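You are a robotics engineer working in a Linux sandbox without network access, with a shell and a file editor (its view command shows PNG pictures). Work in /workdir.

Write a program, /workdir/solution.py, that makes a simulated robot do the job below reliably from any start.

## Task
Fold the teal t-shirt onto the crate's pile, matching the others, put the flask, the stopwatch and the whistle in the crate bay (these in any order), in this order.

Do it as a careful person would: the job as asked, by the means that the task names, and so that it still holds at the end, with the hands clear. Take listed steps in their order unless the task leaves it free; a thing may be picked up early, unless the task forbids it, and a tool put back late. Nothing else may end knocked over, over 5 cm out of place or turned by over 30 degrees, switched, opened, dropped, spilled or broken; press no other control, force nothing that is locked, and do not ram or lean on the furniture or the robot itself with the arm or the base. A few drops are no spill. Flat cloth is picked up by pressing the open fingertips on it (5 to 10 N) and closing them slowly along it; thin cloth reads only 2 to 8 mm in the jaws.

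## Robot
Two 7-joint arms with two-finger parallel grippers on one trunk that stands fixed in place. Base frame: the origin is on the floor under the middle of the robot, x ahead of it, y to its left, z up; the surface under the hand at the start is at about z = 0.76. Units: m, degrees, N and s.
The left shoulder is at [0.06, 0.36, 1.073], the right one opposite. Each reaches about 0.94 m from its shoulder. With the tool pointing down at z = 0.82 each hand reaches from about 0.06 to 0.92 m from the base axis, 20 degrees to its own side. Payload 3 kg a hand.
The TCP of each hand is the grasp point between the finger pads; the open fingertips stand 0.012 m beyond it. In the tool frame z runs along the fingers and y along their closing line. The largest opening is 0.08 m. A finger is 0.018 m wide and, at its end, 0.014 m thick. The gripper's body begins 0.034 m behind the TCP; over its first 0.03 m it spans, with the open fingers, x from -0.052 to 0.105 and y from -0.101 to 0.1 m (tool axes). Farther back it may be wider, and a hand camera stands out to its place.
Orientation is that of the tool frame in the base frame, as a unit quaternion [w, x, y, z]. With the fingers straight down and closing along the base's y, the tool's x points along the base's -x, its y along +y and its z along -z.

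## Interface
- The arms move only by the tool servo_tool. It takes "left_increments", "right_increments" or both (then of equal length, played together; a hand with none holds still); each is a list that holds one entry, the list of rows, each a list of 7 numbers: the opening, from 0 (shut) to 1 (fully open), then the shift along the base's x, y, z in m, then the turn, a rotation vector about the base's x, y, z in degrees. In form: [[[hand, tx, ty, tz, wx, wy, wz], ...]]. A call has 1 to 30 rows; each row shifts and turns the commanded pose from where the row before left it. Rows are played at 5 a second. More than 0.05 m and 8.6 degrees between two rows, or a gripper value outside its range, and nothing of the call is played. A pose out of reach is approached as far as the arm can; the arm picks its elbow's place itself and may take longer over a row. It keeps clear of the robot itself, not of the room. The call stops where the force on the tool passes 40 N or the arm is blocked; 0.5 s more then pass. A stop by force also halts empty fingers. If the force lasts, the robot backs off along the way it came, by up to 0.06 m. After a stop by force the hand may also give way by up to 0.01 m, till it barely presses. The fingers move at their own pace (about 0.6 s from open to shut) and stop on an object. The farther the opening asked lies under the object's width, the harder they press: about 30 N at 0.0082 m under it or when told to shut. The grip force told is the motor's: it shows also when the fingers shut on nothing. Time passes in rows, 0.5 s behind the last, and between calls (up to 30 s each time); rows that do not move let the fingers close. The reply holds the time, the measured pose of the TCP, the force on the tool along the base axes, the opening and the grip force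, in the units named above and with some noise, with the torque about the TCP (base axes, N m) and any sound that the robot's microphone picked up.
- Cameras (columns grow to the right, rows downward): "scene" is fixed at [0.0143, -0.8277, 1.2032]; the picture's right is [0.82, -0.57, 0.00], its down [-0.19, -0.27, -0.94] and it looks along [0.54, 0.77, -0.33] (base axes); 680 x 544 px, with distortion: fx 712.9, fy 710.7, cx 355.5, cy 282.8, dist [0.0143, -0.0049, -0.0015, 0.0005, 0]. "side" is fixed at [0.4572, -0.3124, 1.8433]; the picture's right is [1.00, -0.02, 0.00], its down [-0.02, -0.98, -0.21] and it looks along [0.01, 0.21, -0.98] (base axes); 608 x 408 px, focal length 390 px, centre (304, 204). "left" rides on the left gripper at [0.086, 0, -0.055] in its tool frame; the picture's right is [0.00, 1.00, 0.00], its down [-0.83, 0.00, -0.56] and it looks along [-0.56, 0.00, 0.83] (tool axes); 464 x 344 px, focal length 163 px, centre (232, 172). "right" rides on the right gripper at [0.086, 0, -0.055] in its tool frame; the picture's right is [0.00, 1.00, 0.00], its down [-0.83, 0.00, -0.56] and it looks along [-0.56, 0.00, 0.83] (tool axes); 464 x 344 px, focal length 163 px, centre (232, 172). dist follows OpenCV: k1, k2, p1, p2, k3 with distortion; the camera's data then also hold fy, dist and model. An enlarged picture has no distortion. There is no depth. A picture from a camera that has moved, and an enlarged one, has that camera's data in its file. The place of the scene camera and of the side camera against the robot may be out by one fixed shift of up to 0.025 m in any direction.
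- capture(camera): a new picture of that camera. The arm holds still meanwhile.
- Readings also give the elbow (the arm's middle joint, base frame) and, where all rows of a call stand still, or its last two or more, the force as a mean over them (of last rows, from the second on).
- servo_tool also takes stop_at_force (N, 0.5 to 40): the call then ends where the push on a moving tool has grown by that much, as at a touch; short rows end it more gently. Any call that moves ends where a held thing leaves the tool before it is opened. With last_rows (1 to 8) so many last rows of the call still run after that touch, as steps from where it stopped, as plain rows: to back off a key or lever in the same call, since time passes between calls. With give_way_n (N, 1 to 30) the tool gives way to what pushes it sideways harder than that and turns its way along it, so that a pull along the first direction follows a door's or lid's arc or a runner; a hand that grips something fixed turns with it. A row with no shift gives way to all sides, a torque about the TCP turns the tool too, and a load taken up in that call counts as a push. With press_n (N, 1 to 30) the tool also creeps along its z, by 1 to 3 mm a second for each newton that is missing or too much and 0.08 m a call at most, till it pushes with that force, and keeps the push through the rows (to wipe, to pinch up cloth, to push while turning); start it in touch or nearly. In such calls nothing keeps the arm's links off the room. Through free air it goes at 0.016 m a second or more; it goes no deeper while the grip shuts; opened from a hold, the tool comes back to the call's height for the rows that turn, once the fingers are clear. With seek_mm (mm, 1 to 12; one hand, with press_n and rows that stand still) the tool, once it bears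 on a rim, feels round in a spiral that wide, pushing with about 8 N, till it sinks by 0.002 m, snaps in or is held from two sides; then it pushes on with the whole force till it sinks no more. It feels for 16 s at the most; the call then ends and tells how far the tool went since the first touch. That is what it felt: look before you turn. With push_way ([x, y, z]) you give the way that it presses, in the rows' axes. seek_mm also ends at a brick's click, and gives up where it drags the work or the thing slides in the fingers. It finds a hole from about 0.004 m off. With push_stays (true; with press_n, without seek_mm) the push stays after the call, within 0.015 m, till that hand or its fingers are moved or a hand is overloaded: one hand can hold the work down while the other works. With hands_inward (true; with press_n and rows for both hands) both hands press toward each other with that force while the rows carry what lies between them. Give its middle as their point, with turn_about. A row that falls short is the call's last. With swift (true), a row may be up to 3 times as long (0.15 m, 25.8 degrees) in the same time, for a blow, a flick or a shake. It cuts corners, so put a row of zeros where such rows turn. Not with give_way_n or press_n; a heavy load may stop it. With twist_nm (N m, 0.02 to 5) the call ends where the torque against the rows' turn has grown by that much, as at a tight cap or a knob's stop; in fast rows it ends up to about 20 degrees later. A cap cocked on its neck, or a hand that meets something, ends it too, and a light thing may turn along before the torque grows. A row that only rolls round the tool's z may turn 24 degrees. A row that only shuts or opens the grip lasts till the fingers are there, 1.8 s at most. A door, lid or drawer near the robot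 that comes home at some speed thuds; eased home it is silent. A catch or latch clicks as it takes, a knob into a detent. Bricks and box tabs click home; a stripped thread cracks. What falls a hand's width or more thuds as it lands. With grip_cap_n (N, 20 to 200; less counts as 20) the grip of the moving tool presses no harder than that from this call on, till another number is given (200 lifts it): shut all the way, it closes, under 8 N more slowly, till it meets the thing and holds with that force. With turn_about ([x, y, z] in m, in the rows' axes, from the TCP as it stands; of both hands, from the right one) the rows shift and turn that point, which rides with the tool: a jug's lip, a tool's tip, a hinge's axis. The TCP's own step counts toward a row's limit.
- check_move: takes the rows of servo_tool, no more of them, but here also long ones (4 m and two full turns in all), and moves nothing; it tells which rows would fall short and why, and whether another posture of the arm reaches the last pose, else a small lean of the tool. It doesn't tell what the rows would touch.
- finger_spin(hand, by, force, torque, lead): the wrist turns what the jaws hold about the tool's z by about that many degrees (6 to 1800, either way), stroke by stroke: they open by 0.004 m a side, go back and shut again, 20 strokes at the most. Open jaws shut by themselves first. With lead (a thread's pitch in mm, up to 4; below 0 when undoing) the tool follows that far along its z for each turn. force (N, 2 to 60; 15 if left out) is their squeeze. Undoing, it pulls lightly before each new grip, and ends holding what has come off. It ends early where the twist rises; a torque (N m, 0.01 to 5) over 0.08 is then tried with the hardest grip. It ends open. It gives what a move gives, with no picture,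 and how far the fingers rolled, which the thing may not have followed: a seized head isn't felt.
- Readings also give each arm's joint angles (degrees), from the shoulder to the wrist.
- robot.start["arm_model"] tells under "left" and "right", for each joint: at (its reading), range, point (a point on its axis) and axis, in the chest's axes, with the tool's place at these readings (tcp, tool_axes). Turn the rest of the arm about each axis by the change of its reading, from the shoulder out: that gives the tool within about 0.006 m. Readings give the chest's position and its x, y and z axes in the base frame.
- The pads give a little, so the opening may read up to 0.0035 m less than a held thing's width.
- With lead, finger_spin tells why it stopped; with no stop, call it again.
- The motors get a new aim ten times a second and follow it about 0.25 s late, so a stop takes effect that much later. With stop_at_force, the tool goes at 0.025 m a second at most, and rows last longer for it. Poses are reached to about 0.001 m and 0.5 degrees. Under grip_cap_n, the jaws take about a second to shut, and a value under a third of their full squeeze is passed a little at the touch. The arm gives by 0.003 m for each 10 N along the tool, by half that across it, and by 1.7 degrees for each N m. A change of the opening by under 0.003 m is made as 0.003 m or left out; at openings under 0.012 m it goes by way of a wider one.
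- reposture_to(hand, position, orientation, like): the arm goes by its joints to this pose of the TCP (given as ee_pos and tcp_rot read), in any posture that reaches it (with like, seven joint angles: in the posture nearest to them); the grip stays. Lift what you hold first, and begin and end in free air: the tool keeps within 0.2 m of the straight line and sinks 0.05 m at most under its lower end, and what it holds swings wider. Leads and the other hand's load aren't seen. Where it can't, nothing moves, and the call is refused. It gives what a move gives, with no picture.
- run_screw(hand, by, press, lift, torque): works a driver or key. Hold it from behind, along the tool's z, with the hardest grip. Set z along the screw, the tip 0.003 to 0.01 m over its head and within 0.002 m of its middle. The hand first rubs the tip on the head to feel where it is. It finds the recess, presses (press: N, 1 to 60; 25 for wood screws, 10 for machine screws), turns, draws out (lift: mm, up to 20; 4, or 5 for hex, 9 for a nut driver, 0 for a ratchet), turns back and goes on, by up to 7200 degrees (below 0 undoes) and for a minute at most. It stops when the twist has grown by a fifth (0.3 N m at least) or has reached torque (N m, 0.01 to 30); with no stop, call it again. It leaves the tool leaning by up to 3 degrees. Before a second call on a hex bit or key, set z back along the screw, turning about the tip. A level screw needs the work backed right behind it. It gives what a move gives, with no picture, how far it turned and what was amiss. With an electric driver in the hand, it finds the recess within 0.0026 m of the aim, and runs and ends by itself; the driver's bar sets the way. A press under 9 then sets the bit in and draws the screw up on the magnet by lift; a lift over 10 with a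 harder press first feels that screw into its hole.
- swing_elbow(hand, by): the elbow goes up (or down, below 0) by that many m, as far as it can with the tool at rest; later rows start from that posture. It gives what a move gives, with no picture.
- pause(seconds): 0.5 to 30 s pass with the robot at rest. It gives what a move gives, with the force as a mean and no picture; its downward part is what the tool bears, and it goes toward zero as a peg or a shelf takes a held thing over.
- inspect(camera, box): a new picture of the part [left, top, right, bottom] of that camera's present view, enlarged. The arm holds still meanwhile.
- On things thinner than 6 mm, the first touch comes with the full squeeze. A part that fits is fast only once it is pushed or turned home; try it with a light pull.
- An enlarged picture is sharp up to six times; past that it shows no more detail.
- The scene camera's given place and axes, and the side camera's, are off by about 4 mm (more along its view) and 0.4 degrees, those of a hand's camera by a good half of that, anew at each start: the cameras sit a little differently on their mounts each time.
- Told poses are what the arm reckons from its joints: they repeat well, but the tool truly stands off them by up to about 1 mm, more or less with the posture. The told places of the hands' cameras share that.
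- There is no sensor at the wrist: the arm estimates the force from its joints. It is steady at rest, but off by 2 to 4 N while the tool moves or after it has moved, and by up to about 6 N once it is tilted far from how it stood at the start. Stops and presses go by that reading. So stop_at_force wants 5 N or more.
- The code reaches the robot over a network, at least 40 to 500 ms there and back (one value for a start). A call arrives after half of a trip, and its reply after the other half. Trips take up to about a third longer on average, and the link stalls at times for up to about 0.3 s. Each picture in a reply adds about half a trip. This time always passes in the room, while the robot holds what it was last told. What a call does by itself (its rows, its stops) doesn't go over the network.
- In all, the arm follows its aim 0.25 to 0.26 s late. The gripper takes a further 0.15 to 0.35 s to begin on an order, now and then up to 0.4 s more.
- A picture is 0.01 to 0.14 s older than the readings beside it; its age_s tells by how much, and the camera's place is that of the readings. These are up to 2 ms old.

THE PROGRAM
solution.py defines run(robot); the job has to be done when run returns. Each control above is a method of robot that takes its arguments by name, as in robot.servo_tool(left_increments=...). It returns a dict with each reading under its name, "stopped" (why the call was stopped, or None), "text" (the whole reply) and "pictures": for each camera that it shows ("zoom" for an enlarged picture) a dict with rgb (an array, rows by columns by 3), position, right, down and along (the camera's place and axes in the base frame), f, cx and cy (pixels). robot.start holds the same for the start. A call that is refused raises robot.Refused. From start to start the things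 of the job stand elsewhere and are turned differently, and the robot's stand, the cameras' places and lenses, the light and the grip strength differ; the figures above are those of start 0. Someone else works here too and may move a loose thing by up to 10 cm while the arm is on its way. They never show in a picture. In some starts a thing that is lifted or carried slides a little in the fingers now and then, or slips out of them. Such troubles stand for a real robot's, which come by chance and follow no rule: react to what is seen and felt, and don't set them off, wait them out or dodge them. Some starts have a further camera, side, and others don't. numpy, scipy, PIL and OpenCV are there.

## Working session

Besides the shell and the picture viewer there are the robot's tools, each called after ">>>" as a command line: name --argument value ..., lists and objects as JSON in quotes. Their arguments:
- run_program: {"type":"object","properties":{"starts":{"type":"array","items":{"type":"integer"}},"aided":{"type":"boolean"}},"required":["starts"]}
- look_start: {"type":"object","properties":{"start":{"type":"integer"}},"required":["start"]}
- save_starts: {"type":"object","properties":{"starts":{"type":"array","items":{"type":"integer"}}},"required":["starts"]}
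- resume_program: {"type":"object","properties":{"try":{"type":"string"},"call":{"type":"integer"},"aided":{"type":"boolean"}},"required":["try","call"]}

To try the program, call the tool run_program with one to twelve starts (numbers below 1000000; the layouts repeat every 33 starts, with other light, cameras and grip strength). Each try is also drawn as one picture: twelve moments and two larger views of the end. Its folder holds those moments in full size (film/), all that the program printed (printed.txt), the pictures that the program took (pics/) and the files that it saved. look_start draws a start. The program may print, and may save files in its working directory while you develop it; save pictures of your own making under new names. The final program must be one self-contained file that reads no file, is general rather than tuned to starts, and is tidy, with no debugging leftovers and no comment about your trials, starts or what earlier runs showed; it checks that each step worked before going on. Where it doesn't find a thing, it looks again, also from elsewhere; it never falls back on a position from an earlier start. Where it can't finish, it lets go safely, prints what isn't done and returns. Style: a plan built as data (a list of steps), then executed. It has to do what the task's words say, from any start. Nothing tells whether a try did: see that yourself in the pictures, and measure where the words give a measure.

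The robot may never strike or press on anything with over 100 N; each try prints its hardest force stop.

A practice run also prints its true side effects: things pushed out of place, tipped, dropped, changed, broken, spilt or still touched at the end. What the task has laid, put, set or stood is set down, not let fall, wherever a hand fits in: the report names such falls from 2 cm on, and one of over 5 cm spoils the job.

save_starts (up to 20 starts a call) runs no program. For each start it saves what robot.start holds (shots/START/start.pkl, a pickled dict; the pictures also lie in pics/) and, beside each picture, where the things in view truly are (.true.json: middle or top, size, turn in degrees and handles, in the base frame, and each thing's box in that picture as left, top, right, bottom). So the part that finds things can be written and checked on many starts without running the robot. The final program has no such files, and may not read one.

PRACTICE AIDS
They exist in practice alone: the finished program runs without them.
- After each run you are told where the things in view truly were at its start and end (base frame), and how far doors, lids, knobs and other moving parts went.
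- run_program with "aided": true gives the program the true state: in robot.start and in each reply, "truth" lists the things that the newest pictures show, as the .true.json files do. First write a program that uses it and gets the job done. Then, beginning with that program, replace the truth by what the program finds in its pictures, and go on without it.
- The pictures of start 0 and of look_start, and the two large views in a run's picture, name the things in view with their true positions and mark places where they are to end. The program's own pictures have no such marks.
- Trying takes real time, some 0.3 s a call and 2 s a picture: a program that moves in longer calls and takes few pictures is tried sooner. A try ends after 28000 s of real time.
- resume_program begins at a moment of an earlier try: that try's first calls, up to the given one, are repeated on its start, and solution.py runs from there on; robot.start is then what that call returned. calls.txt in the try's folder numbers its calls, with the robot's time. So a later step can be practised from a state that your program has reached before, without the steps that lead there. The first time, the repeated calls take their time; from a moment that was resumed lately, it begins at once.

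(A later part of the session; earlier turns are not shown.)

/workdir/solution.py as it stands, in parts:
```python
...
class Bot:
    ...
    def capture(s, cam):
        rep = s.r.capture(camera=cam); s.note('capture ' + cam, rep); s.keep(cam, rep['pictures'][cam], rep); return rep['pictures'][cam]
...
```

```bash
cd /workdir; mkdir -p src; cat > src/a_motion.py <<'E'
import numpy as np
import cv2
from scipy import ndimage, optimize
from scipy.spatial.transform import Rotation

HANDS = ('left', 'right')
SHOULDER = {'left': np.array([0.06, 0.36, 1.073]), 'right': np.array([0.06, -0.36, 1.073])}
YAW_RANGE = {'left': (-200.0, 110.0), 'right': (-110.0, 200.0)}
ARM_SPAN = 0.712
TABLE = 0.76
DOWN = np.diag([-1.0, 1.0, -1.0])
ROW_SHIFT, ROW_TURN = 0.048, 8.3


class Trouble(Exception):
    """A step cannot be finished."""


def tool(yaw, tilt=0.0):
    """Tool axes. The closing line stays level; a positive tilt lifts the hand's camera."""
    return Rotation.from_euler('ZY', [yaw, tilt], degrees=True).as_matrix() @ DOWN


def pose(xy, z, yaw, tilt, grip):
    return np.array([xy[0], xy[1], z, yaw, tilt, grip], float)


def unit(v):
    v = np.asarray(v, float)
    return v / max(np.linalg.norm(v), 1e-9)


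def heading(v):
    return np.degrees(np.arctan2(v[1], v[0]))


def direction(angle):
    return np.array([np.cos(np.radians(angle)), np.sin(np.radians(angle))])


def wrap(angle, period=360.0):
    return (angle + period / 2) % period - period / 2


def other(hand):
    return HANDS[1 - HANDS.index(hand)]


def slack(hand, p):
    """By how many metres the wrist stays inside the arm's span at pose p."""
    along = tool(p[3], p[4])[:, 2]
    out = p[:3] - 0.2069 * along - SHOULDER[hand]
    wrist = out - 0.088 * unit(out - (out @ along) * along)
    return ARM_SPAN - np.linalg.norm(wrist)


def wrist_allows(hand, xy, yaw):
    low, high = YAW_RANGE[hand]
    return low <= yaw - heading(np.asarray(xy[:2]) - SHOULDER[hand][:2]) <= high


def least_tilt(hand, xy, z, yaw, low=-20, high=36):
    """The smallest tilt with which the hand gets to this place, or the one that comes nearest."""
    tilts = sorted(range(low, high + 1, 2), key=abs)
    room = [slack(hand, pose(xy, z, yaw, t, 0)) for t in tilts]
    return float(next((t for t, r in zip(tilts, room) if r >= 0), tilts[int(np.argmax(room))]))


class Arms:
    """Moves both arms through waypoints of the form [x, y, z, yaw, tilt, opening]."""

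    def __init__(self, robot):
        self.robot = robot
        self.reading = robot.start
        self.aim = {h: np.array([*self.place(h), 0.0, 0.0, 1.0]) for h in HANDS}

    def place(self, hand):
        return np.array(self.reading[hand + '_ee_pos'], float)

    def axes(self, hand):
        w, x, y, z = self.reading[hand + '_tcp_rot']
        return Rotation.from_quat([x, y, z, w]).as_matrix()

    def width(self, hand):
        return self.reading[hand + '_width']

    def at(self, hand, **change):
        """The hand's present aim, with some of x, y, z, yaw, tilt, grip changed."""
        p = self.aim[hand].copy()
        for name, value in change.items():
            p[('x', 'y', 'z', 'yaw', 'tilt', 'grip').index(name)] = value
        return p

    def send(self, rows, **options):
        lists = {h + '_increments': [[[float(v) for v in row] for row in r]] for h, r in rows.items()}
        self.reading = self.robot.servo_tool(**lists, **options)
        return self.reading['stopped']

    def follow(self, legs, **options):
        """Each leg is a dict of goal poses by hand, with 'step' (m a row) and 'rows' (at least) if wanted."""
        hands = [h for h in HANDS if any(h in leg for leg in legs)]
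        scale = 3.0 if options.get('swift') else 1.0
        track = {h: [self.aim[h]] for h in hands}
        for leg in legs:
            moves = {h: np.asarray(leg.get(h, track[h][-1]), float) - track[h][-1] for h in hands}
            step = min(leg.get('step', 1.0), ROW_SHIFT * scale)
            count = max(max(np.linalg.norm(m[:3]) / step, np.hypot(m[3], m[4]) / ROW_TURN / scale) for m in moves.values())
            count = max(int(np.ceil(count - 1e-6)), leg.get('rows', 1))
            for h in hands:
                first = track[h][-1]
                track[h] += [first + moves[h] * (i + 1) / count for i in range(count)]
        total = len(track[hands[0]]) - 1
        for begin in range(1, total + 1, 28):
            part = {h: track[h][begin:begin + 28] for h in hands}
            rows = {h: self.rows_through(h, part[h], scale) for h in hands}
            longest = max(len(r) for r in rows.values())
            rows = {h: [[r[0][0], 0, 0, 0, 0, 0, 0]] * (longest - len(r)) + r for h, r in rows.items()}
            stopped = self.send(rows, **options)
            for h in hands:
                self.aim[h] = part[h][-1].copy()
                if stopped or np.linalg.norm(self.place(h) - self.aim[h][:3]) > 0.02:
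                    self.settle_aim(h, part[h])
                    stopped = stopped or 'short of the goal'
            if stopped:
                return stopped
        return None

    def settle_aim(self, hand, poses):
        """After a move that ended early, take the aim from where the hand really is."""
        now, axes = self.place(hand), self.axes(hand)
        near = min(poses, key=lambda p: np.linalg.norm(p[:3] - now) + 0.1 * np.linalg.norm(tool(p[3], p[4]) - axes))
        yaw = heading(axes[:2, 1]) - 90.0
        tilt = np.degrees(np.arcsin(np.clip(axes[2, 0], -1, 1)))
        self.aim[hand] = np.array([*now, near[3] + wrap(yaw - near[3]), tilt, near[5]])

    def rows_through(self, hand, poses, scale):
        place, axes, rows = self.place(hand), self.axes(hand), []
        for i, p in enumerate(poses):
            goal = tool(p[3], p[4])
            shift, turn = p[:3] - place, Rotation.from_matrix(goal @ axes.T).as_rotvec(degrees=True)
            over = max(np.linalg.norm(shift) / 0.0497, np.linalg.norm(turn) / 8.55) / scale
            parts = int(np.ceil(over)) if i == 0 and over > 1 else 1
            rows += [[np.clip(p[5], 0, 1), *(shift / parts), *(turn / parts)]] * parts
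            place, axes = p[:3], goal
        return rows

    def pinch(self, hands, push=7):
        """Presses the open fingertips on the cloth and closes them slowly along it."""
        steps = [1, 1, 0.8, 0.6, 0.4, 0.2, 0, 0, 0]
        self.send({h: [[self.aim[h][5] * s, 0, 0, 0, 0, 0, 0] for s in steps] for h in hands}, press_n=push)
        for h in hands:
            self.aim[h][:3], self.aim[h][5] = self.place(h), 0.0
E
python3 - <<'E'
exec(open('/workdir/src/a_motion.py').read())
for t in (0,-22,38):
    yaw=0 if t<=0 else 180
    xs=np.arange(0.5,1.1,0.002); print(t,max(x for x in xs if slack('right',pose([x,-0.36],0.775,yaw,t,0))>=0))
R=tool(30,20); print(heading(R[:2,1])-90, np.degrees(np.arcsin(R[2,0])))
E
```

```text
0 0.8540000000000003
-22 0.9160000000000004
38 0.9420000000000004
30.000000000000014 19.999999999999996
```

```bash
cd /workdir; cat > dev/h1.py <<'E'
# ---- experiment harness (development only)
import os, time, pickle
def start_no(): return int(os.getcwd().split('start')[-1].split('_')[0])
class X(Arms):
    def __init__(s, robot):
        super().__init__(robot); s.t0 = time.time(); s.n = 0; s.T = {}; s.f = open('log.txt', 'w'); s.take(robot.start)
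        s.take(robot.capture(camera='right'))
        bay = s.T['crate bay']; s.o = np.array(bay['top'][:2]); s.yaw = bay['yaw'] + 90
        s.ex, s.ey = direction(s.yaw), direction(s.yaw + 90)
    def W(s, x, y): return s.o + x * s.ex + y * s.ey
    def B(s, p): d = np.asarray(p)[..., :2] - s.o; return np.stack([d @ s.ex, d @ s.ey], -1)
    def take(s, rep):
        for t in rep.get('truth') or []:
            if t['name'] == 'folded teal t-shirt' and t['centre'][2] < 0.79: continue
            s.T[t['name']] = t
    def log(s, *a): print('%5.0f %5.1f' % (time.time() - s.t0, s.reading['time_s']), *a, file=s.f, flush=True)
    def send(s, rows, **o):
        st = super().send(rows, **o); s.take(s.reading)
        s.log('   ', len(next(iter(rows.values()))), st or '', *['%s %s w%.4f f%s' % (h[0], np.round(s.place(h), 3), s.width(h), s.reading[h + '_force']) for h in rows])
        return st
    def shirt(s):
        t = s.T['teal t-shirt']; return np.array(t['own_corners'])[:, :2], np.array(t['neck'])[:2]
    def tell(s, tag):
        t = s.T['teal t-shirt']; r = lambda p: np.round(s.B(np.array(p)), 3).tolist()
        s.log('##', tag, 'own', r(t['own_corners']), 'neck', r(t['neck']), 'top', t['top_z'], 'open', t['lies_open'], 'corners', r(t['corners']), {k: v for k, v in t.items() if k not in ('own_corners', 'neck', 'top_z', 'lies_open', 'corners', 'box', 'name', 'centre')})
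    def snap(s, cam, tag, c=None, z=0.765, half=0.36):
        rep = s.robot.capture(camera=cam); s.take(rep); pic = rep['pictures'][cam]; s.n += 1; s.tell(tag)
        pickle.dump({'pic': pic, 'truth': rep.get('truth'), 'T': dict(s.T)}, open('%02d_%s.pkl' % (s.n, tag), 'wb'))
        im = pic['rgb'][:, :, ::-1].copy() if c is None else ortho(pic, c, half, half / 240, z, s.yaw)
        cv2.putText(im, '%d %s' % (start_no(), tag), (4, 16), 0, 0.55, (0, 0, 255), 2)
        cv2.imwrite('v%02d_%s.png' % (s.n, tag), im)
    def park(s, h):
        return pose([0.40, 0.42 if h == 'left' else -0.50], 1.15, 0, 0, s.aim[h][5])
    def overview(s, tag, c, h='right', z=1.12, half=0.36, zz=0.765):
        az = heading(c - SHOULDER[h][:2]) * 0.5
        xy = c - 0.03 * direction(az)
        for t in (30, 25, 20, 15, 10, 5, 0):
            if slack(h, pose(xy - (30 - t) * 0.004 * direction(az), z, az, t, 0)) > 0.01: break
        legs = [{k: s.at(k, z=max(s.aim[k][2], 0.92)) for k in HANDS}]
        legs.append({h: pose(xy - (30 - t) * 0.004 * direction(az), z, az, t, 0.6), other(h): s.park(other(h))})
        s.follow(legs); s.snap(h, tag, c, zz, half)
    def P(s, h, xy, z, yaw, grip, tilt=None):
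        return pose(xy, z, yaw, least_tilt(h, xy, z, yaw) if tilt is None else tilt, grip)
    def grab(s, spots, op=0.6, z=0.785, over=0.87, push=7):
        """spots: hand -> (xy, yaw)"""
        low = {h: s.P(h, xy, z, yaw, op) for h, (xy, yaw) in spots.items()}
        up = {h: np.array([*p[:2], over, *p[3:]]) for h, p in low.items()}
        s.follow([up, {**low, 'step': 0.035}]); s.pinch(list(spots), push)
    def let_go(s, hands, op=0.45, up=0.07):
        s.follow([{**{h: s.at(h, grip=op) for h in hands}, 'rows': 2}, {**{h: s.at(h, grip=op) for h in hands}, 'rows': 2}, {h: s.at(h, grip=op, z=s.aim[h][2] + up) for h in hands}])
    def arc(s, goals, apex, z1=0.79, step=0.035):
        """fold: hand -> goal xy"""
        legs = []
        for f, k in ((0.15, 0.5), (0.5, 1.0), (0.85, 0.55), (1.0, 0.0)):
            leg = {'step': step}
            for h, g in goals.items():
                a = s.aim[h]; hh = apex[h] if isinstance(apex, dict) else apex
                leg[h] = s.P(h, a[:2] + f * (g - a[:2]), a[2] + f * (z1 - a[2]) + k * hh, a[3], 0)
            legs.append(leg)
        return s.follow(legs)
def ortho(pic, c, half, res, z, yaw):
    n = int(round(2 * half / res)); a = (np.arange(n) - n / 2) * res
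    A, Bb = np.meshgrid(-a, -a, indexing='ij'); cs, sn = np.cos(np.radians(yaw)), np.sin(np.radians(yaw))
    d = np.stack([c[0] + cs * A - sn * Bb, c[1] + sn * A + cs * Bb, np.full_like(A, z)], -1) - pic['position']
    w = np.maximum(d @ pic['along'], 1e-3)
    im = cv2.remap(np.ascontiguousarray(pic['rgb'][:, :, ::-1]), (pic['cx'] - .5 + pic['f'] * (d @ pic['right']) / w).astype('f4'), (pic['cy'] - .5 + pic['f'] * (d @ pic['down']) / w).astype('f4'), cv2.INTER_CUBIC)
    for g in np.arange(-.3, .31, .1):
        for k in np.arange(-.3, .31, .1): cv2.drawMarker(im, (int(n / 2 + g / res), int(n / 2 + k / res)), (0, 0, 255), cv2.MARKER_CROSS, 4)
    return im
E
cat > dev/e1.py <<'E'
CY = -0.43
def c1(x):
    oc, neck = x.shirt()
    a = oc[2] + [0.01, -0.01]
    x.follow([{'right': pose(a, 0.92, 90, 0, 0.6), 'left': pose(x.W(-0.1, -0.3), 1.02, -90, 0, 0.6)}])
    x.grab({'right': (a, 90)})
    shift = max(0.0, (x.W(0, -0.52) - oc[3])[1])
    if shift > 0.06:
        x.log('heap far right', shift)
    x.follow([{'right': x.at('right', y=a[1] - 0.08, z=0.86)}])
    x.take(x.robot.capture(camera='left')); oc, neck = x.shirt()
    x.grab({'left': (oc[3] + [-0.015, 0.005], -90)})
    two = lambda bx, z, half=0.225, **k: {'left': x.P('left', x.W(bx, CY + half), z, -90, 0), 'right': x.P('right', x.W(bx, CY - half), z, 90, 0), **k}
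    x.follow([two(-0.05, 1.05, 0.17), two(-0.10, 1.17), two(-0.20, 1.13), two(-0.14, 0.92), two(0.0, 0.84), two(0.19, 0.82)])
    x.let_go(HANDS, 0.7)
    x.overview('c1', x.W(0.05, CY))
def hem_hang(x):
    oc, neck = x.shirt()
    l, r = (oc[0], oc[1]) if x.B(oc[0])[1] > x.B(oc[1])[1] else (oc[1], oc[0])
    u = unit(l - r); v = np.array([u[1], -u[0]])
    x.follow([{'right': x.P('right', r, 1.0, 0, 0.6), 'left': x.P('left', l, 1.0, 0, 0.6)}])
    x.grab({'left': (l - 0.025 * u + 0.015 * v, 0), 'right': (r + 0.025 * u + 0.015 * v, 0)})
    two = lambda bx, z, half=0.145, **k: {'left': x.P('left', x.W(bx, CY + half), z, 0, 0), 'right': x.P('right', x.W(bx, CY - half), z, 0, 0), **k}
    x.follow([two(-0.05, 1.0), two(-0.08, 1.34)])
    return two
def frame(x):
    oc, neck = x.shirt(); m = (oc[0] + oc[1]) / 2; v = unit(neck - m); u = np.array([-v[1], v[0]])
    return m, u, v
def reach_hand(x, *pts): return max(HANDS, key=lambda h: min(slack(h, pose(p, 0.78, 0, 0, 0)) for p in pts))
def one_fold(x, a, b, yaw, k=0.4, z1=0.79, op=0.6, h=None):
    h = h or reach_hand(x, a, b)
    if np.linalg.norm(x.aim[other(h)][:2] - x.park(other(h))[:2]) > 0.05:
        x.follow([{other(h): x.at(other(h), z=max(1.0, x.aim[other(h)][2]))}, {other(h): x.park(other(h))}])
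    x.grab({h: (a, yaw)}, op); x.arc({h: b}, k * np.linalg.norm(b - a), z1); x.let_go([h])
def side_folds(x, m, u, v, mode):
    oc, neck = x.shirt(); c = m + 0.24 * v
    for sgn in (1, -1):
        tip = max(oc[2:], key=lambda p: sgn * (p - m) @ u); hem = max(oc[:2], key=lambda p: sgn * (p - m) @ u)
        mirror = lambda p: p - 2 * ((p - m) @ u - sgn * 0.105) * u
        sl = tip - sgn * 0.035 * u - 0.025 * v; hc = hem - sgn * 0.012 * u + 0.025 * v
        pit = m + sgn * 0.165 * u + 0.25 * v
        for i, a in enumerate({'sh': [sl, hc], 'hs': [hc, sl], 'ps': [pit, sl, hc]}[mode]):
            if i and a is hc:
                hem = min(x.shirt()[0][:2], key=lambda p: np.linalg.norm(p - hem)); b = mirror(hc); a = hem - sgn * 0.012 * u + 0.025 * v
            else: b = mirror(a)
            one_fold(x, a, b, 0)
            if sgn == 1 or i: x.overview('side%d_%d' % (sgn, i), c)
def transport(x, a, yaw, tag, op=0.6, turn=0):
    pile = np.array(x.T['folded teal t-shirt']['centre'][:2]); h = 'left'
    x.follow([{'right': x.at('right', z=1.1)}, {'right': x.park('right')}])
    x.grab({h: (a, yaw)}, op, z=0.795)
    P = lambda xy, z, y=yaw + turn: x.P(h, xy, z, y, 0)
    x.follow([{h: P(a + 0.03 * x.ex, 0.88, yaw), 'step': 0.03}, {h: P(a + 0.12 * x.ex, 1.0, yaw), 'step': 0.03}, {h: P(a + 0.16 * x.ex, 1.12, yaw)}, {h: P(pile + 0.11 * x.ex, 1.10)}])
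    x.snap('scene', tag + '_hang')
    x.follow([{h: P(pile + 0.12 * x.ex, 1.04), 'step': 0.02}, {h: P(pile + 0.04 * x.ex, 0.96), 'step': 0.025}, {h: P(pile - 0.06 * x.ex, 0.87), 'step': 0.025}, {h: P(pile - 0.105 * x.ex, 0.835), 'step': 0.02}])
    x.let_go([h]); x.overview(tag, pile, 'left', half=0.24, zz=0.82)
def run(robot):
    x = X(robot); s = start_no()
    try:
        c1(x); two = hem_hang(x); x.snap('scene', 'hang')
        kind = {29: 'sh', 32: 'hs', 9: 'ps', 18: 'sh', 11: 'half', 8: 'half'}[s]
        if kind == 'half':
            x.follow([two(-0.20, 1.30), two(-0.15, 1.22, step=0.03), two(0.12, 0.99, step=0.03), two(0.12, 0.98), two(-0.125, 0.80, step=0.03)] if s == 11 else
                     [two(-0.22, 1.30), two(-0.14, 1.10), two(0.0, 1.04, step=0.03), two(0.11, 1.0, step=0.03), two(-0.125, 0.80, step=0.03)])
            x.let_go(HANDS); x.overview('half', x.W(0.0, CY))
            oc, neck = x.shirt(); m = (oc[0] + oc[1]) / 2; u = unit(oc[0] - oc[1]); v = np.array([u[1], -u[0]]); v = v * np.sign(v @ x.ex)
            for sgn in (1, -1):
                mirror = lambda p: p - 2 * ((p - m) @ u - sgn * 0.105) * u
                tip = max(oc[2:], key=lambda p: sgn * (p - m) @ u)
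                for a in (tip - sgn * 0.035 * u + 0.02 * v, ):
                    one_fold(x, a, mirror(a), 0)
                x.overview('side%d' % sgn, x.W(0.0, CY))
            return
        x.follow([two(-0.22, 1.30), two(-0.16, 1.0), two(-0.05, 0.88), two(0.30, 0.80)])
        x.let_go(HANDS); x.overview('c2', x.W(0.08, CY))
        m, u, v = frame(x); side_folds(x, m, u, v, kind)
        if s in (29, 32):
            l = u * np.sign(u @ x.ey); top = m + 0.445 * v
            x.follow([{'right': x.P('right', top - 0.15 * l, 0.98, 90, 0.6), 'left': x.P('left', top + 0.15 * l, 0.98, -90, 0.6)}])
            x.grab({'left': (top + 0.085 * l, -90), 'right': (top - 0.085 * l, 90)}, z=0.79)
            x.arc({'left': m + 0.025 * v + 0.085 * l, 'right': m + 0.025 * v - 0.085 * l}, 0.17, 0.80); x.let_go(HANDS)
        else:
            one_fold(x, m + 0.42 * v, m + 0.05 * v, 0 if s == 9 else 90, z1=0.80, h='right')
        x.overview('halved', m + 0.12 * v, half=0.24)
        transport(x, m + 0.225 * v, 0 if s in (29, 9) else -90, 'pile')
    except Exception:
        import traceback; x.log(traceback.format_exc()); print('error')
E
cat src/a_motion.py dev/h1.py dev/e1.py > solution.py; python3 -c "exec(open('solution.py').read())"
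```

```text
(no output)
```

>>> run_program --starts '[29,32,9,18,11,8]' --aided true

```text
start 29: the program ran to its end; ended at 145 s after 60 calls; force stops 0; side effects: js tee on the floor; picture: runs/005_start29/film.png
truly, at the start (base frame, m): teal t-shirt middle [0.375, -0.438, 0.79], its own corners (two of the hem, then the upper outer ends) [[0.299, -0.411, 0.762], [0.361, -0.466, 0.765], [0.356, -0.522, 0.761], [0.328, -0.344, 0.761]], the middle of its top edge [0.472, -0.471, 0.769], 18% lying open; flask middle [0.32, 0.311, 0.836], turned -98.0 degrees; crate bay top [0.436, 0.26, 0.768], turned -90.0 degrees; stopwatch middle [0.321, 0.221, 0.778], turned -90.0 degrees; whistle middle [0.317, 0.131, 0.778], turned -78.0 degrees; folded teal t-shirt middle [0.632, 0.264, 0.799], turned -89.0 degrees; squad crate middle [0.58, 0.26, 0.787], turned -90.0 degrees; folded teal t-shirt middle [0.63, 0.261, 0.778], turned -91.0 degrees; table box right latch middle [0.48, 0.652, 0.879], turned to 148.0 degrees (shut 0.0, open 150.0); gear board middle [0.32, 0.218, 0.764], turned -90.0 degrees
truly, at the end (base frame, m): teal t-shirt middle [0.173, -0.215, 0.027], its own corners (two of the hem, then the upper outer ends) [[0.238, -0.048, 0.044], [0.231, -0.29, 0.001], [0.124, -0.463, 0.001], [0.178, -0.06, 0.078]], the middle of its top edge [0.033, -0.261, 0.012], 46% lying open; flask middle [0.32, 0.311, 0.836], turned -98.0 degrees; crate bay top [0.436, 0.26, 0.768], turned -90.0 degrees; stopwatch middle [0.321, 0.221, 0.778], turned -90.0 degrees; whistle middle [0.317, 0.131, 0.778], turned -78.0 degrees; folded teal t-shirt middle [0.632, 0.264, 0.799], turned -89.0 degrees; folded teal t-shirt middle [0.63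, 0.261, 0.778], turned -91.0 degrees; squad crate middle [0.58, 0.26, 0.787], turned -90.0 degrees; kitchen scale middle [0.63, -0.56, 0.769], turned -90.0 degrees
truly, parts that move: table box right latch turns from 0 (shut) to 150 (open) degrees: 148 at the start, 148 to 148 on the way, 148 at the end; kitchen scale tare button slides from 0 (shut) to 2 (open) mm: -0 at the start, -0 to -0 on the way, -0 at the end; table box carry handle turns from 0 (shut) to 92 (open) degrees: -0 at the start, -0 to -0 on the way, -0 at the end; dial turns from 0 (shut) to 355 (open) degrees: 0 at the start, 0 to 0 on the way, 0 at the end

start 32: the program ran to its end; ended at 166 s after 60 calls; force stops 1, the hardest at 40 N; side effects: none; picture: runs/005_start32/film.png
truly, at the start (base frame, m): teal t-shirt middle [0.444, -0.26, 0.79], its own corners (two of the hem, then the upper outer ends) [[0.368, -0.235, 0.762], [0.431, -0.288, 0.765], [0.427, -0.345, 0.761], [0.395, -0.167, 0.761]], the middle of its top edge [0.542, -0.291, 0.769], 18% lying open; flask middle [0.373, 0.375, 0.836], turned -101.0 degrees; crate bay top [0.486, 0.31, 0.768], turned -90.0 degrees; stopwatch middle [0.37, 0.285, 0.778], turned -93.0 degrees; whistle middle [0.362, 0.196, 0.778], turned -81.0 degrees; gear board middle [0.368, 0.282, 0.764], turned -93.0 degrees; squad crate middle [0.63, 0.31, 0.787], turned -90.0 degrees; folded teal t-shirt middle [0.682, 0.314, 0.799], turned -89.0 degrees; folded teal t-shirt middle [0.68, 0.311, 0.778], turned -91.0 degrees
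truly, at the end (base frame, m): teal t-shirt middle [0.508, 0.101, 0.779], its own corners (two of the hem, then the upper outer ends) [[0.623, -0.114, 0.774], [0.498, 0.118, 0.789], [0.379, 0.063, 0.767], [0.538, 0.179, 0.781]], the middle of its top edge [0.36, 0.131, 0.792], 24% lying open; flask middle [0.373, 0.375, 0.836], turned -101.0 degrees; crate bay top [0.49, 0.321, 0.768], turned -92.0 degrees; stopwatch middle [0.37, 0.285, 0.778], turned -93.0 degrees; whistle middle [0.362, 0.196, 0.778], turned -81.0 degrees; folded teal t-shirt middle [0.686, 0.319, 0.799], turned -91.0 degrees; folded teal t-shirt middle [0.683, 0.316, 0.778], turned -93.0 degrees; squad crate middle [0.634, 0.317, 0.787], turned -92.0 degrees; kitchen scale tare button middle [0.594, -0.565, 0.779], slid to -0.0 (shut 0.0, open 0.002)
truly, parts that move: kitchen scale tare button slides from 0 (shut) to 2 (open) mm: -0 at the start, -0 to -0 on the way, -0 at the end; dial turns from 0 (shut) to 355 (open) degrees: 0 at the start, 0 to 0 on the way, 0 at the end; table box carry handle turns from 0 (shut) to 92 (open) degrees: -0 at the start, -0 to -0 on the way, -0 at the end

start 9: the program ran to its end; ended at 186 s after 72 calls; force stops 0; side effects: none; picture: runs/005_start9/film.png
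truly, at the start (base frame, m): teal t-shirt middle [0.432, -0.471, 0.79], its own corners (two of the hem, then the upper outer ends) [[0.354, -0.451, 0.762], [0.421, -0.5, 0.765], [0.421, -0.557, 0.761], [0.377, -0.382, 0.761]], the middle of its top edge [0.532, -0.496, 0.769], 18% lying open; flask middle [0.374, 0.285, 0.836], turned -101.0 degrees; crate bay top [0.487, 0.212, 0.768], turned -91.0 degrees; stopwatch middle [0.371, 0.195, 0.778], turned -93.0 degrees; whistle middle [0.362, 0.106, 0.778], turned -81.0 degrees; folded teal t-shirt middle [0.683, 0.214, 0.799], turned -90.0 degrees; folded teal t-shirt middle [0.68, 0.211, 0.778], turned -91.0 degrees; squad crate middle [0.631, 0.21, 0.787], turned -91.0 degrees; gear board middle [0.369, 0.192, 0.764], turned -93.0 degrees; table box right latch middle [0.486, 0.596, 0.879], turned to 148.0 degrees (shut 0.0, open 150.0)
truly, at the end (base frame, m): teal t-shirt middle [0.606, -0.198, 0.769], its own corners (two of the hem, then the upper outer ends) [[0.751, -0.057, 0.775], [0.751, -0.324, 0.784], [0.555, -0.269, 0.769], [0.533, -0.077, 0.773]], the middle of its top edge [0.39, -0.222, 0.762], 57% lying open; flask middle [0.374, 0.285, 0.836], turned -101.0 degrees; crate bay top [0.487, 0.212, 0.768], turned -91.0 degrees; stopwatch middle [0.371, 0.195, 0.778], turned -93.0 degrees; whistle middle [0.362, 0.106, 0.778], turned -81.0 degrees; folded teal t-shirt middle [0.683, 0.214, 0.799], turned -90.0 degrees; folded teal t-shirt middle [0.68, 0.211, 0.778], turned -91.0 degrees; squad crate middle [0.631, 0.21, 0.787], turned -91.0 degrees
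truly, parts that move: table box right latch turns from 0 (shut) to 150 (open) degrees: 148 at the start, 148 to 148 on the way, 148 at the end; kitchen scale tare button slides from 0 (shut) to 2 (open) mm: -0 at the start, -0 to -0 on the way, -0 at the end; dial turns from 0 (shut) to 355 (open) degrees: 0 at the start, 0 to 0 on the way, 0 at the end; table box carry handle turns from 0 (shut) to 92 (open) degrees: -0 at the start, -0 to -0 on the way, -0 at the end

start 18: the program ran to its end; ended at 175 s after 59 calls; force stops 0; side effects: none; picture: runs/005_start18/film.png
truly, at the start (base frame, m): teal t-shirt middle [0.431, -0.458, 0.79], its own corners (two of the hem, then the upper outer ends) [[0.357, -0.427, 0.762], [0.416, -0.485, 0.765], [0.408, -0.541, 0.761], [0.388, -0.362, 0.761]], the middle of its top edge [0.526, -0.495, 0.769], 18% lying open; flask middle [0.354, 0.274, 0.836], turned -97.0 degrees; crate bay top [0.486, 0.197, 0.768], turned -91.0 degrees; stopwatch middle [0.357, 0.184, 0.778], turned -89.0 degrees; whistle middle [0.356, 0.095, 0.778], turned -77.0 degrees; folded teal t-shirt middle [0.682, 0.199, 0.799], turned -90.0 degrees; squad crate middle [0.63, 0.195, 0.787], turned -91.0 degrees; folded teal t-shirt middle [0.68, 0.196, 0.778], turned -92.0 degrees; gear board middle [0.356, 0.181, 0.764], turned -89.0 degrees
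truly, at the end (base frame, m): teal t-shirt middle [0.587, -0.199, 0.769], its own corners (two of the hem, then the upper outer ends) [[0.758, -0.089, 0.784], [0.749, -0.327, 0.785], [0.457, -0.298, 0.797], [0.494, 0.007, 0.768]], the middle of its top edge [0.368, -0.195, 0.762], 63% lying open; flask middle [0.354, 0.274, 0.836], turned -97.0 degrees; crate bay top [0.486, 0.197, 0.768], turned -91.0 degrees; stopwatch middle [0.357, 0.184, 0.778], turned -89.0 degrees; whistle middle [0.356, 0.095, 0.778], turned -77.0 degrees; folded teal t-shirt middle [0.682, 0.199, 0.799], turned -90.0 degrees; folded teal t-shirt middle [0.68, 0.196, 0.778], turned -92.0 degrees; squad crate middle [0.63, 0.195, 0.787], turned -91.0 degrees
truly, parts that move: kitchen scale tare button slides from 0 (shut) to 2 (open) mm: -0 at the start, -0 to -0 on the way, -0 at the end; dial turns from 0 (shut) to 355 (open) degrees: 0 at the start, 0 to 0 on the way, 0 at the end; table box carry handle turns from 0 (shut) to 92 (open) degrees: -0 at the start, -0 to -0 on the way, -0 at the end; table box right latch turns from 0 (shut) to 150 (open) degrees: 148 at the start, 148 to 148 on the way, 148 at the end

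start 11: the program ran to its end; ended at 96 s after 35 calls; force stops 0; side effects: none; picture: runs/005_start11/film.png
truly, at the start (base frame, m): teal t-shirt middle [0.376, -0.439, 0.79], its own corners (two of the hem, then the upper outer ends) [[0.295, -0.434, 0.762], [0.37, -0.469, 0.765], [0.38, -0.525, 0.761], [0.304, -0.362, 0.761]], the middle of its top edge [0.478, -0.444, 0.769], 18% lying open; flask middle [0.314, 0.241, 0.836], turned -100.0 degrees; crate bay top [0.436, 0.16, 0.768], turned -90.0 degrees; stopwatch middle [0.311, 0.151, 0.778], turned -92.0 degrees; whistle middle [0.304, 0.062, 0.778], turned -80.0 degrees; folded teal t-shirt middle [0.632, 0.164, 0.799], turned -89.0 degrees; folded teal t-shirt middle [0.63, 0.161, 0.778], turned -91.0 degrees; squad crate middle [0.58, 0.16, 0.787], turned -90.0 degrees; gear board middle [0.31, 0.148, 0.764], turned -92.0 degrees; table box right latch middle [0.403, 0.558, 0.879], turned to 148.0 degrees (shut 0.0, open 150.0)
truly, at the end (base frame, m): teal t-shirt middle [0.425, -0.265, 0.771], its own corners (two of the hem, then the upper outer ends) [[0.297, -0.108, 0.763], [0.324, -0.403, 0.77], [0.383, -0.374, 0.783], [0.39, -0.097, 0.779]], the middle of its top edge [0.322, -0.282, 0.762], 43% lying open; flask middle [0.314, 0.241, 0.836], turned -100.0 degrees; crate bay top [0.436, 0.16, 0.768], turned -90.0 degrees; stopwatch middle [0.311, 0.151, 0.778], turned -92.0 degrees; whistle middle [0.304, 0.062, 0.778], turned -80.0 degrees; table box right latch middle [0.403, 0.558, 0.879], turned to 148.0 degrees (shut 0.0, open 150.0); storage box middle [0.442, 0.727, 0.84], turned -103.0 degrees
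truly, parts that move: table box right latch turns from 0 (shut) to 150 (open) degrees: 148 at the start, 148 to 148 on the way, 148 at the end; kitchen scale tare button slides from 0 (shut) to 2 (open) mm: -0 at the start, -0 to -0 on the way, -0 at the end; dial turns from 0 (shut) to 355 (open) degrees: 0 at the start, 0 to 0 on the way, 0 at the end; table box carry handle turns from 0 (shut) to 92 (open) degrees: -0 at the start, -0 to -0 on the way, -0 at the end

start 8: the program ran to its end; ended at 100 s after 35 calls; force stops 0; side effects: js tee on the floor; picture: runs/005_start8/film.png
truly, at the start (base frame, m): teal t-shirt middle [0.498, -0.35, 0.79], its own corners (two of the hem, then the upper outer ends) [[0.42, -0.329, 0.762], [0.487, -0.378, 0.765], [0.486, -0.435, 0.761], [0.443, -0.26, 0.761]], the middle of its top edge [0.597, -0.375, 0.769], 18% lying open; flask middle [0.417, 0.323, 0.836], turned -101.0 degrees; crate bay top [0.536, 0.26, 0.768], turned -90.0 degrees; stopwatch middle [0.414, 0.233, 0.778], turned -93.0 degrees; whistle middle [0.406, 0.143, 0.778], turned -81.0 degrees; squad crate middle [0.68, 0.26, 0.787], turned -90.0 degrees; folded teal t-shirt middle [0.732, 0.264, 0.799], turned -89.0 degrees; gear board middle [0.413, 0.23, 0.764], turned -93.0 degrees; folded teal t-shirt middle [0.73, 0.261, 0.778], turned -91.0 degrees; table box right latch middle [0.583, 0.658, 0.879], turned to 148.0 degrees (shut 0.0, open 150.0)
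truly, at the end (base frame, m): teal t-shirt middle [0.337, 0.252, 0.021], its own corners (two of the hem, then the upper outer ends) [[0.403, 0.206, 0.004], [0.344, 0.148, 0.005], [0.43, 0.356, 0.001], [0.255, 0.164, 0.005]], the middle of its top edge [0.342, 0.144, 0.002], 23% lying open; flask middle [0.417, 0.323, 0.836], turned -101.0 degrees; crate bay top [0.536, 0.26, 0.768], turned -90.0 degrees; stopwatch middle [0.414, 0.233, 0.778], turned -93.0 degrees; whistle middle [0.406, 0.143, 0.778], turned -81.0 degrees; table box right latch middle [0.583, 0.658, 0.879], turned to 148.0 degrees (shut 0.0, open 150.0); gear board middle [0.413, 0.23, 0.764], turned -93.0 degrees
truly, parts that move: table box right latch turns from 0 (shut) to 150 (open) degrees: 148 at the start, 148 to 148 on the way, 148 at the end; kitchen scale tare button slides from 0 (shut) to 2 (open) mm: -0 at the start, -0 to -0 on the way, -0 at the end; dial turns from 0 (shut) to 355 (open) degrees: 0 at the start, 0 to 0 on the way, 0 at the end; table box carry handle turns from 0 (shut) to 92 (open) degrees: -0 at the start, -0 to -0 on the way, -0 at the end
```

```bash
cd /workdir; cat dev/mont.py; for s in 29 32 9 18 11 8; do tail -1 runs/005_start$s/log.txt | cut -c1-14; ls runs/005_start$s/v*.png | wc -l; done; python3 dev/mont.py tmp/a.png 6 260 $(for s in 29 32 9 18 11 8; do ls runs/005_start$s/v01*; done) $(for s in 29 32 9 18 11 8; do ls runs/005_start$s/v02*; done) $(for s in 29 32 9 18 11 8; do ls runs/005_start$s/v03*; done) $(for s in 29 32 9 18 11 8; do ls runs/005_start$s/v04*; done)
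```

```text
import sys,cv2,numpy as np,os
def mont(files,out,cols=3,w=620):
    ims=[]
    for f in files:
        im=cv2.imread(f) if isinstance(f,str) else f
        im=cv2.resize(im,(w,int(im.shape[0]*w/im.shape[1])),interpolation=cv2.INTER_AREA if im.shape[1]>w else cv2.INTER_CUBIC)
        if isinstance(f,str): cv2.putText(im,'/'.join(f.split('/')[-3::2])[:-4],(3,14),0,0.45,(0,255,255),1)
        ims.append(im)
    rows=[]
    for i in range(0,len(ims),cols):
        r=ims[i:i+cols];h=max(x.shape[0] for x in r)
        R=np.zeros((h,w*cols,3),np.uint8)
        for k,x in enumerate(r): R[:x.shape[0],k*w:(k+1)*w]=x
        rows.append(R)
    cv2.imwrite(out,np.vstack(rows))
if __name__=='__main__':
    mont(sys.argv[4:],sys.argv[1],int(sys.argv[2]),int(sys.argv[3]))
 1702 144.1 ##
9
 1366 166.2 ##
9
 1481 185.5 ##
11
 1413 174.2 ##
9
 1054  95.6 ##
5
  851  99.8 ##
5
```

View /workdir/tmp/a.png

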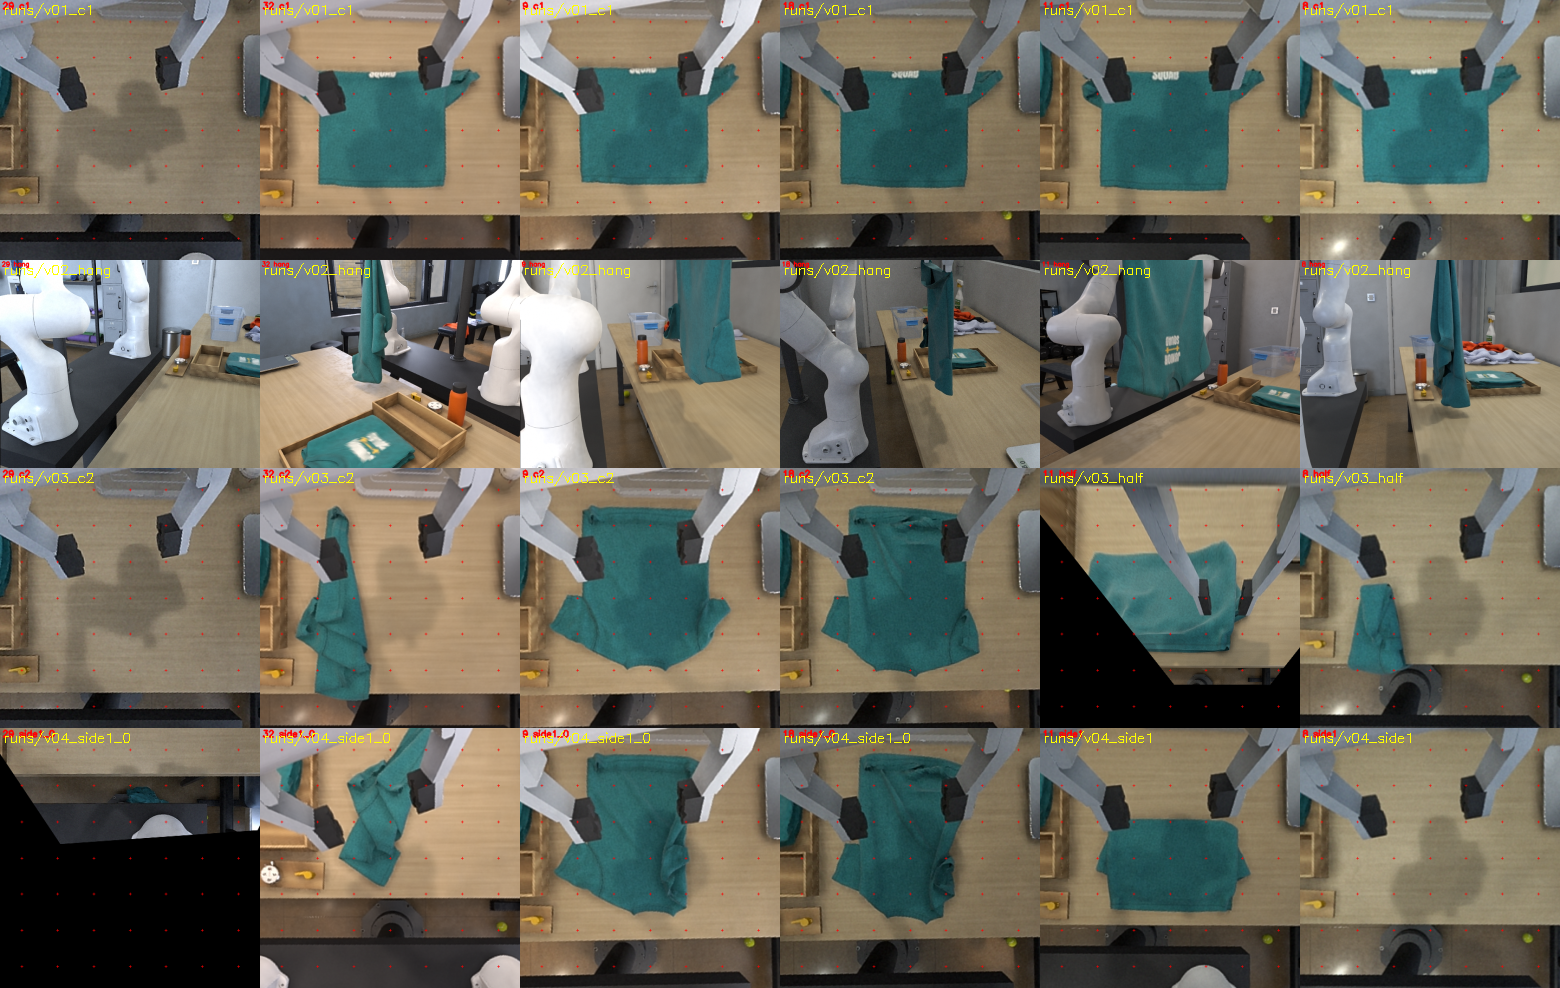

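```bash
cd /workdir; for s in 29 32 8; do echo == $s; head -17 runs/005_start$s/log.txt | cut -c1-190 | grep -v '##'; done; grep -n '##' runs/005_start9/log.txt | cut -c1-200; python3 dev/mont.py tmp/a.png 5 320 runs/005_start9/v0[5-9]* runs/005_start9/v1* runs/005_start18/v0[5-9]* runs/005_start11/v05*
```

```text
== 29
    7   4.0     11  l [ 0.336 -0.04   1.019] w0.0479 f[-1.4, 0.2, -0.5] r [ 0.366 -0.531  0.92 ] w0.0479 f[1.7, -0.1, -0.5]
   16   6.1     5  r [ 0.366 -0.532  0.785] w0.0479 f[-0.4, 0.0, 0.2]
   93  12.3     9  r [ 0.367 -0.532  0.775] w0.0053 f[-1.5, 3.6, 7.7]
   93  12.3 heap far right 0.08399999999999996
  119  13.9     3  r [ 0.366 -0.612  0.858] w0.0053 f[0.7, 2.1, 1.1]
  184  17.6     11  l [ 0.331 -0.35   0.785] w0.0479 f[-0.9, -0.6, -0.3]
  284  26.1     9  l [ 0.332 -0.351  0.777] w0.0061 f[2.4, -2.5, 6.7]
  344  33.0     28  l [0.283 0.056 0.956] w0.0049 f[-2.0, -1.4, 0.2] r [ 0.279 -0.394  0.984] w0.0053 f[0.1, 0.4, -0.5]
  371  35.5     6  l [0.283 0.056 1.026] w0.0558 f[0.2, -1.2, -1.9] r [ 0.279 -0.395  1.053] w0.0559 f[-0.8, -1.1, -0.2]
  398  39.5     12  l [0.399 0.42  1.15 ] w0.0558 f[-1.7, -1.6, -1.1] r [ 0.456 -0.177  1.12 ] w0.0469 f[2.3, -1.8, -0.4]
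  423  43.8     11  l [ 0.238 -0.048  1.001] w0.0496 f[-0.6, -0.7, -0.6] r [ 0.25  -0.279  1.01 ] w0.0469 f[1.2, 1.5, -2.0]
  430  45.0     6  l [ 0.244 -0.056  0.957] w0.0496 f[0.5, -1.5, -1.6] r [ 0.25 -0.28  1.01] w0.0469 f[0.7, -1.0, -0.3]
  450  48.9     9  l [ 0.243 -0.057  0.933] w0.0000 f[-2.4, 0.5, 0.4] r [ 0.252 -0.281  0.993] w0.0000 f[14.9, -7.8, -2.2]
  477  53.6     12  l [ 0.356 -0.026  1.34 ] w0.0000 f[0.7, 0.8, -0.4] r [ 0.358 -0.316  1.34 ] w0.0000 f[0.8, -0.3, 0.4]
  614  61.7     23  l [ 0.736 -0.025  0.8  ] w0.0000 f[-2.6, -1.8, 0.4] r [ 0.737 -0.314  0.8  ] w0.0000 f[0.6, -0.8, 1.6]
== 32
    5   2.9     11  l [0.386 0.01  1.02 ] w0.0480 f[-1.6, -2.5, -2.3] r [ 0.437 -0.355  0.919] w0.0480 f[0.2, 1.9, 0.7]
   13   4.4     5  r [ 0.437 -0.356  0.786] w0.0480 f[0.1, 0.3, 0.5]
   53   8.0     9  r [ 0.438 -0.355  0.776] w0.0048 f[0.3, -1.2, 7.6]
   70   9.2     3  r [ 0.437 -0.435  0.858] w0.0046 f[-0.7, 1.3, -0.4]
  100  11.5     8  l [ 0.396 -0.171  0.785] w0.0480 f[-2.1, -1.8, 0.0]
  161  15.6     9  l [ 0.398 -0.172  0.776] w0.0046 f[0.1, -2.4, 8.1]
  262  22.4     27  l [0.673 0.106 0.816] w0.0046 f[-0.8, -3.3, -2.4] r [ 0.676 -0.345  0.821] w0.0046 f[-0.7, 1.7, 0.0]
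  282  25.7     6  l [0.676 0.105 0.89 ] w0.0561 f[-0.3, -2.2, -1.4] r [ 0.677 -0.346  0.889] w0.0557 f[0.3, 0.4, 1.5]
  285  29.5     12  l [0.402 0.419 1.15 ] w0.0561 f[-1.5, -1.0, -2.4] r [ 0.507 -0.127  1.12 ] w0.0495 f[-0.3, 2.7, -0.6]
  290  32.6     8  l [0.387 0.08  1.   ] w0.0493 f[-1.7, -3.3, -1.2] r [ 0.384 -0.264  1.   ] w0.0495 f[-0.4, 1.1, 0.4]
  299  35.3     6  l [0.402 0.051 0.785] w0.0493 f[-1.3, -2.3, -1.7] r [ 0.399 -0.238  0.786] w0.0495 f[0.5, -0.5, -0.8]
  359  43.5     9  l [0.403 0.05  0.774] w0.0040 f[-2.6, -4.9, 6.8] r [ 0.399 -0.239  0.776] w0.0007 f[-0.2, 0.7, 6.6]
  391  47.2     13  l [0.405 0.026 1.336] w0.0037 f[-1.8, -1.2, -3.1] r [ 0.406 -0.266  1.338] w0.0000 f[-0.2, 1.3, -0.2]
  442  53.7     23  l [0.787 0.025 0.8  ] w0.0040 f[-0.7, -1.7, -2.7] r [ 0.786 -0.264  0.801] w0.0000 f[0.1, 1.6, 0.4]
  458  56.4     6  l [0.786 0.025 0.869] w0.0359 f[-0.5, -2.0, -1.8] r [ 0.786 -0.266  0.868] w0.0361 f[-0.7, 2.0, 0.5]
== 8
    5   3.0     11  l [ 0.436 -0.04   1.02 ] w0.0481 f[-0.1, 0.8, 0.1] r [ 0.496 -0.445  0.92 ] w0.0481 f[1.0, 0.2, 0.5]
   14   4.6     5  r [ 0.496 -0.445  0.785] w0.0481 f[-0.4, 2.5, 1.1]
   51   8.1     9  r [ 0.497 -0.445  0.775] w0.0041 f[1.1, 0.6, 6.5]
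   77  10.0     3  r [ 0.496 -0.525  0.858] w0.0038 f[-1.0, 1.4, -0.3]
  110  12.7     9  l [ 0.448 -0.265  0.786] w0.0481 f[0.2, -0.4, 0.4]
  166  16.7     9  l [ 0.45  -0.264  0.777] w0.0041 f[2.0, -0.3, 7.1]
  247  22.9     27  l [0.724 0.055 0.815] w0.0041 f[-0.3, -1.6, -1.0] r [ 0.726 -0.395  0.819] w0.0038 f[-0.4, 0.4, 1.2]
  269  25.3     6  l [0.725 0.055 0.89 ] w0.0560 f[0.8, 0.6, -0.8] r [ 0.727 -0.395  0.891] w0.0560 f[-0.5, 0.9, 1.1]
  279  29.1     13  l [0.4   0.419 1.151] w0.0560 f[1.1, 0.0, 0.1] r [ 0.556 -0.176  1.12 ] w0.0470 f[-0.7, 0.6, 2.0]
  284  32.7     10  l [0.442 0.016 1.   ] w0.0481 f[0.8, -0.1, -0.6] r [ 0.443 -0.321  1.   ] w0.0470 f[-0.8, -0.6, 0.6]
  293  35.3     6  l [ 0.457 -0.013  0.787] w0.0481 f[-0.5, 0.2, 0.2] r [ 0.456 -0.298  0.785] w0.0470 f[0.7, 2.0, 0.7]
  377  48.1     9  l [ 0.458 -0.014  0.775] w0.0026 f[-0.2, -0.3, 7.1] r [ 0.457 -0.299  0.775] w0.0003 f[-0.7, -0.8, 6.8]
  406  51.5     13  l [ 0.456 -0.024  1.336] w0.0023 f[0.6, 0.4, -0.5] r [ 0.456 -0.315  1.337] w0.0000 f[0.5, 2.6, 0.4]
  454  58.7     28  l [ 0.453 -0.025  0.836] w0.0023 f[0.5, -0.8, 0.4] r [ 0.453 -0.315  0.837] w0.0000 f[0.3, 1.2, -0.2]
  464  59.9     2  l [ 0.411 -0.024  0.801] w0.0023 f[1.0, -0.1, 0.2] r [ 0.411 -0.315  0.8  ] w0.0000 f[1.5, 1.4, 1.7]
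12:  297  31.6 ## c1 own [[-0.087, -0.247], [-0.09, -0.582], [0.194, -0.661], [0.168, -0.159]] neck [0.07, -0.422] top 0.798 open 0.68 corners [[-0.091, -0.583], [0.228, -0.657], [0.195, -0.163], [-0.
17:  385  47.2 ## hang own [[-0.099, -0.276], [-0.092, -0.586], [-0.076, -0.605], [-0.09, -0.256]] neck [-0.065, -0.432] top 1.337 open 0.16 corners [[-0.081, -0.611], [-0.014, -0.622], [-0.027, -0.23
21:  449  60.2 ## c2 own [[0.284, -0.269], [0.279, -0.574], [0.054, -0.603], [-0.001, -0.164]] neck [-0.103, -0.42] top 0.792 open 0.86 corners [[0.313, -0.597], [0.317, -0.245], [-0.001, -0.164], [-0
27:  608  72.9 ## side1_0 own [[0.28, -0.272], [0.257, -0.556], [0.056, -0.478], [-0.0, -0.166]] neck [-0.101, -0.431] top 0.795 open 0.7 corners [[0.29, -0.584], [0.322, -0.259], [0.009, -0.159], [-0
33:  691  86.0 ## side1_1 own [[0.28, -0.272], [0.257, -0.555], [0.057, -0.478], [-0.0, -0.166]] neck [-0.101, -0.431] top 0.796 open 0.7 corners [[0.289, -0.584], [0.322, -0.259], [0.009, -0.159], [-
39:  879  99.5 ## side1_2 own [[0.284, -0.264], [0.27, -0.529], [0.074, -0.485], [-0.001, -0.168]] neck [-0.091, -0.441] top 0.795 open 0.69 corners [[0.29, -0.559], [0.325, -0.25], [0.008, -0.162], [
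49: 1218 127.7 ## side-1_1 own [[0.269, -0.277], [0.269, -0.531], [0.074, -0.482], [0.052, -0.294]] neck [-0.09, -0.436] top 0.8 open 0.56 corners [[-0.081, -0.517], [0.309, -0.545], [0.314, -0.262], 
55: 1379 141.1 ## side-1_2 own [[0.269, -0.264], [0.274, -0.531], [0.076, -0.48], [0.051, -0.288]] neck [-0.089, -0.435] top 0.8 open 0.58 corners [[-0.079, -0.517], [0.301, -0.558], [0.301, -0.237], 
61: 1398 157.2 ## halved own [[0.269, -0.264], [0.274, -0.531], [0.076, -0.48], [0.051, -0.288]] neck [-0.089, -0.435] top 0.8 open 0.58 corners [[-0.079, -0.517], [0.301, -0.558], [0.301, -0.237], [-
66: 1466 171.5 ## pile_hang own [[0.269, -0.264], [0.273, -0.531], [0.076, -0.48], [0.051, -0.288]] neck [-0.089, -0.436] top 0.8 open 0.57 corners [[-0.079, -0.517], [0.301, -0.558], [0.301, -0.237],
71: 1481 185.5 ## pile own [[0.269, -0.264], [0.273, -0.531], [0.076, -0.48], [0.051, -0.288]] neck [-0.089, -0.436] top 0.8 open 0.57 corners [[-0.079, -0.517], [0.301, -0.558], [0.301, -0.237], [-0.
```

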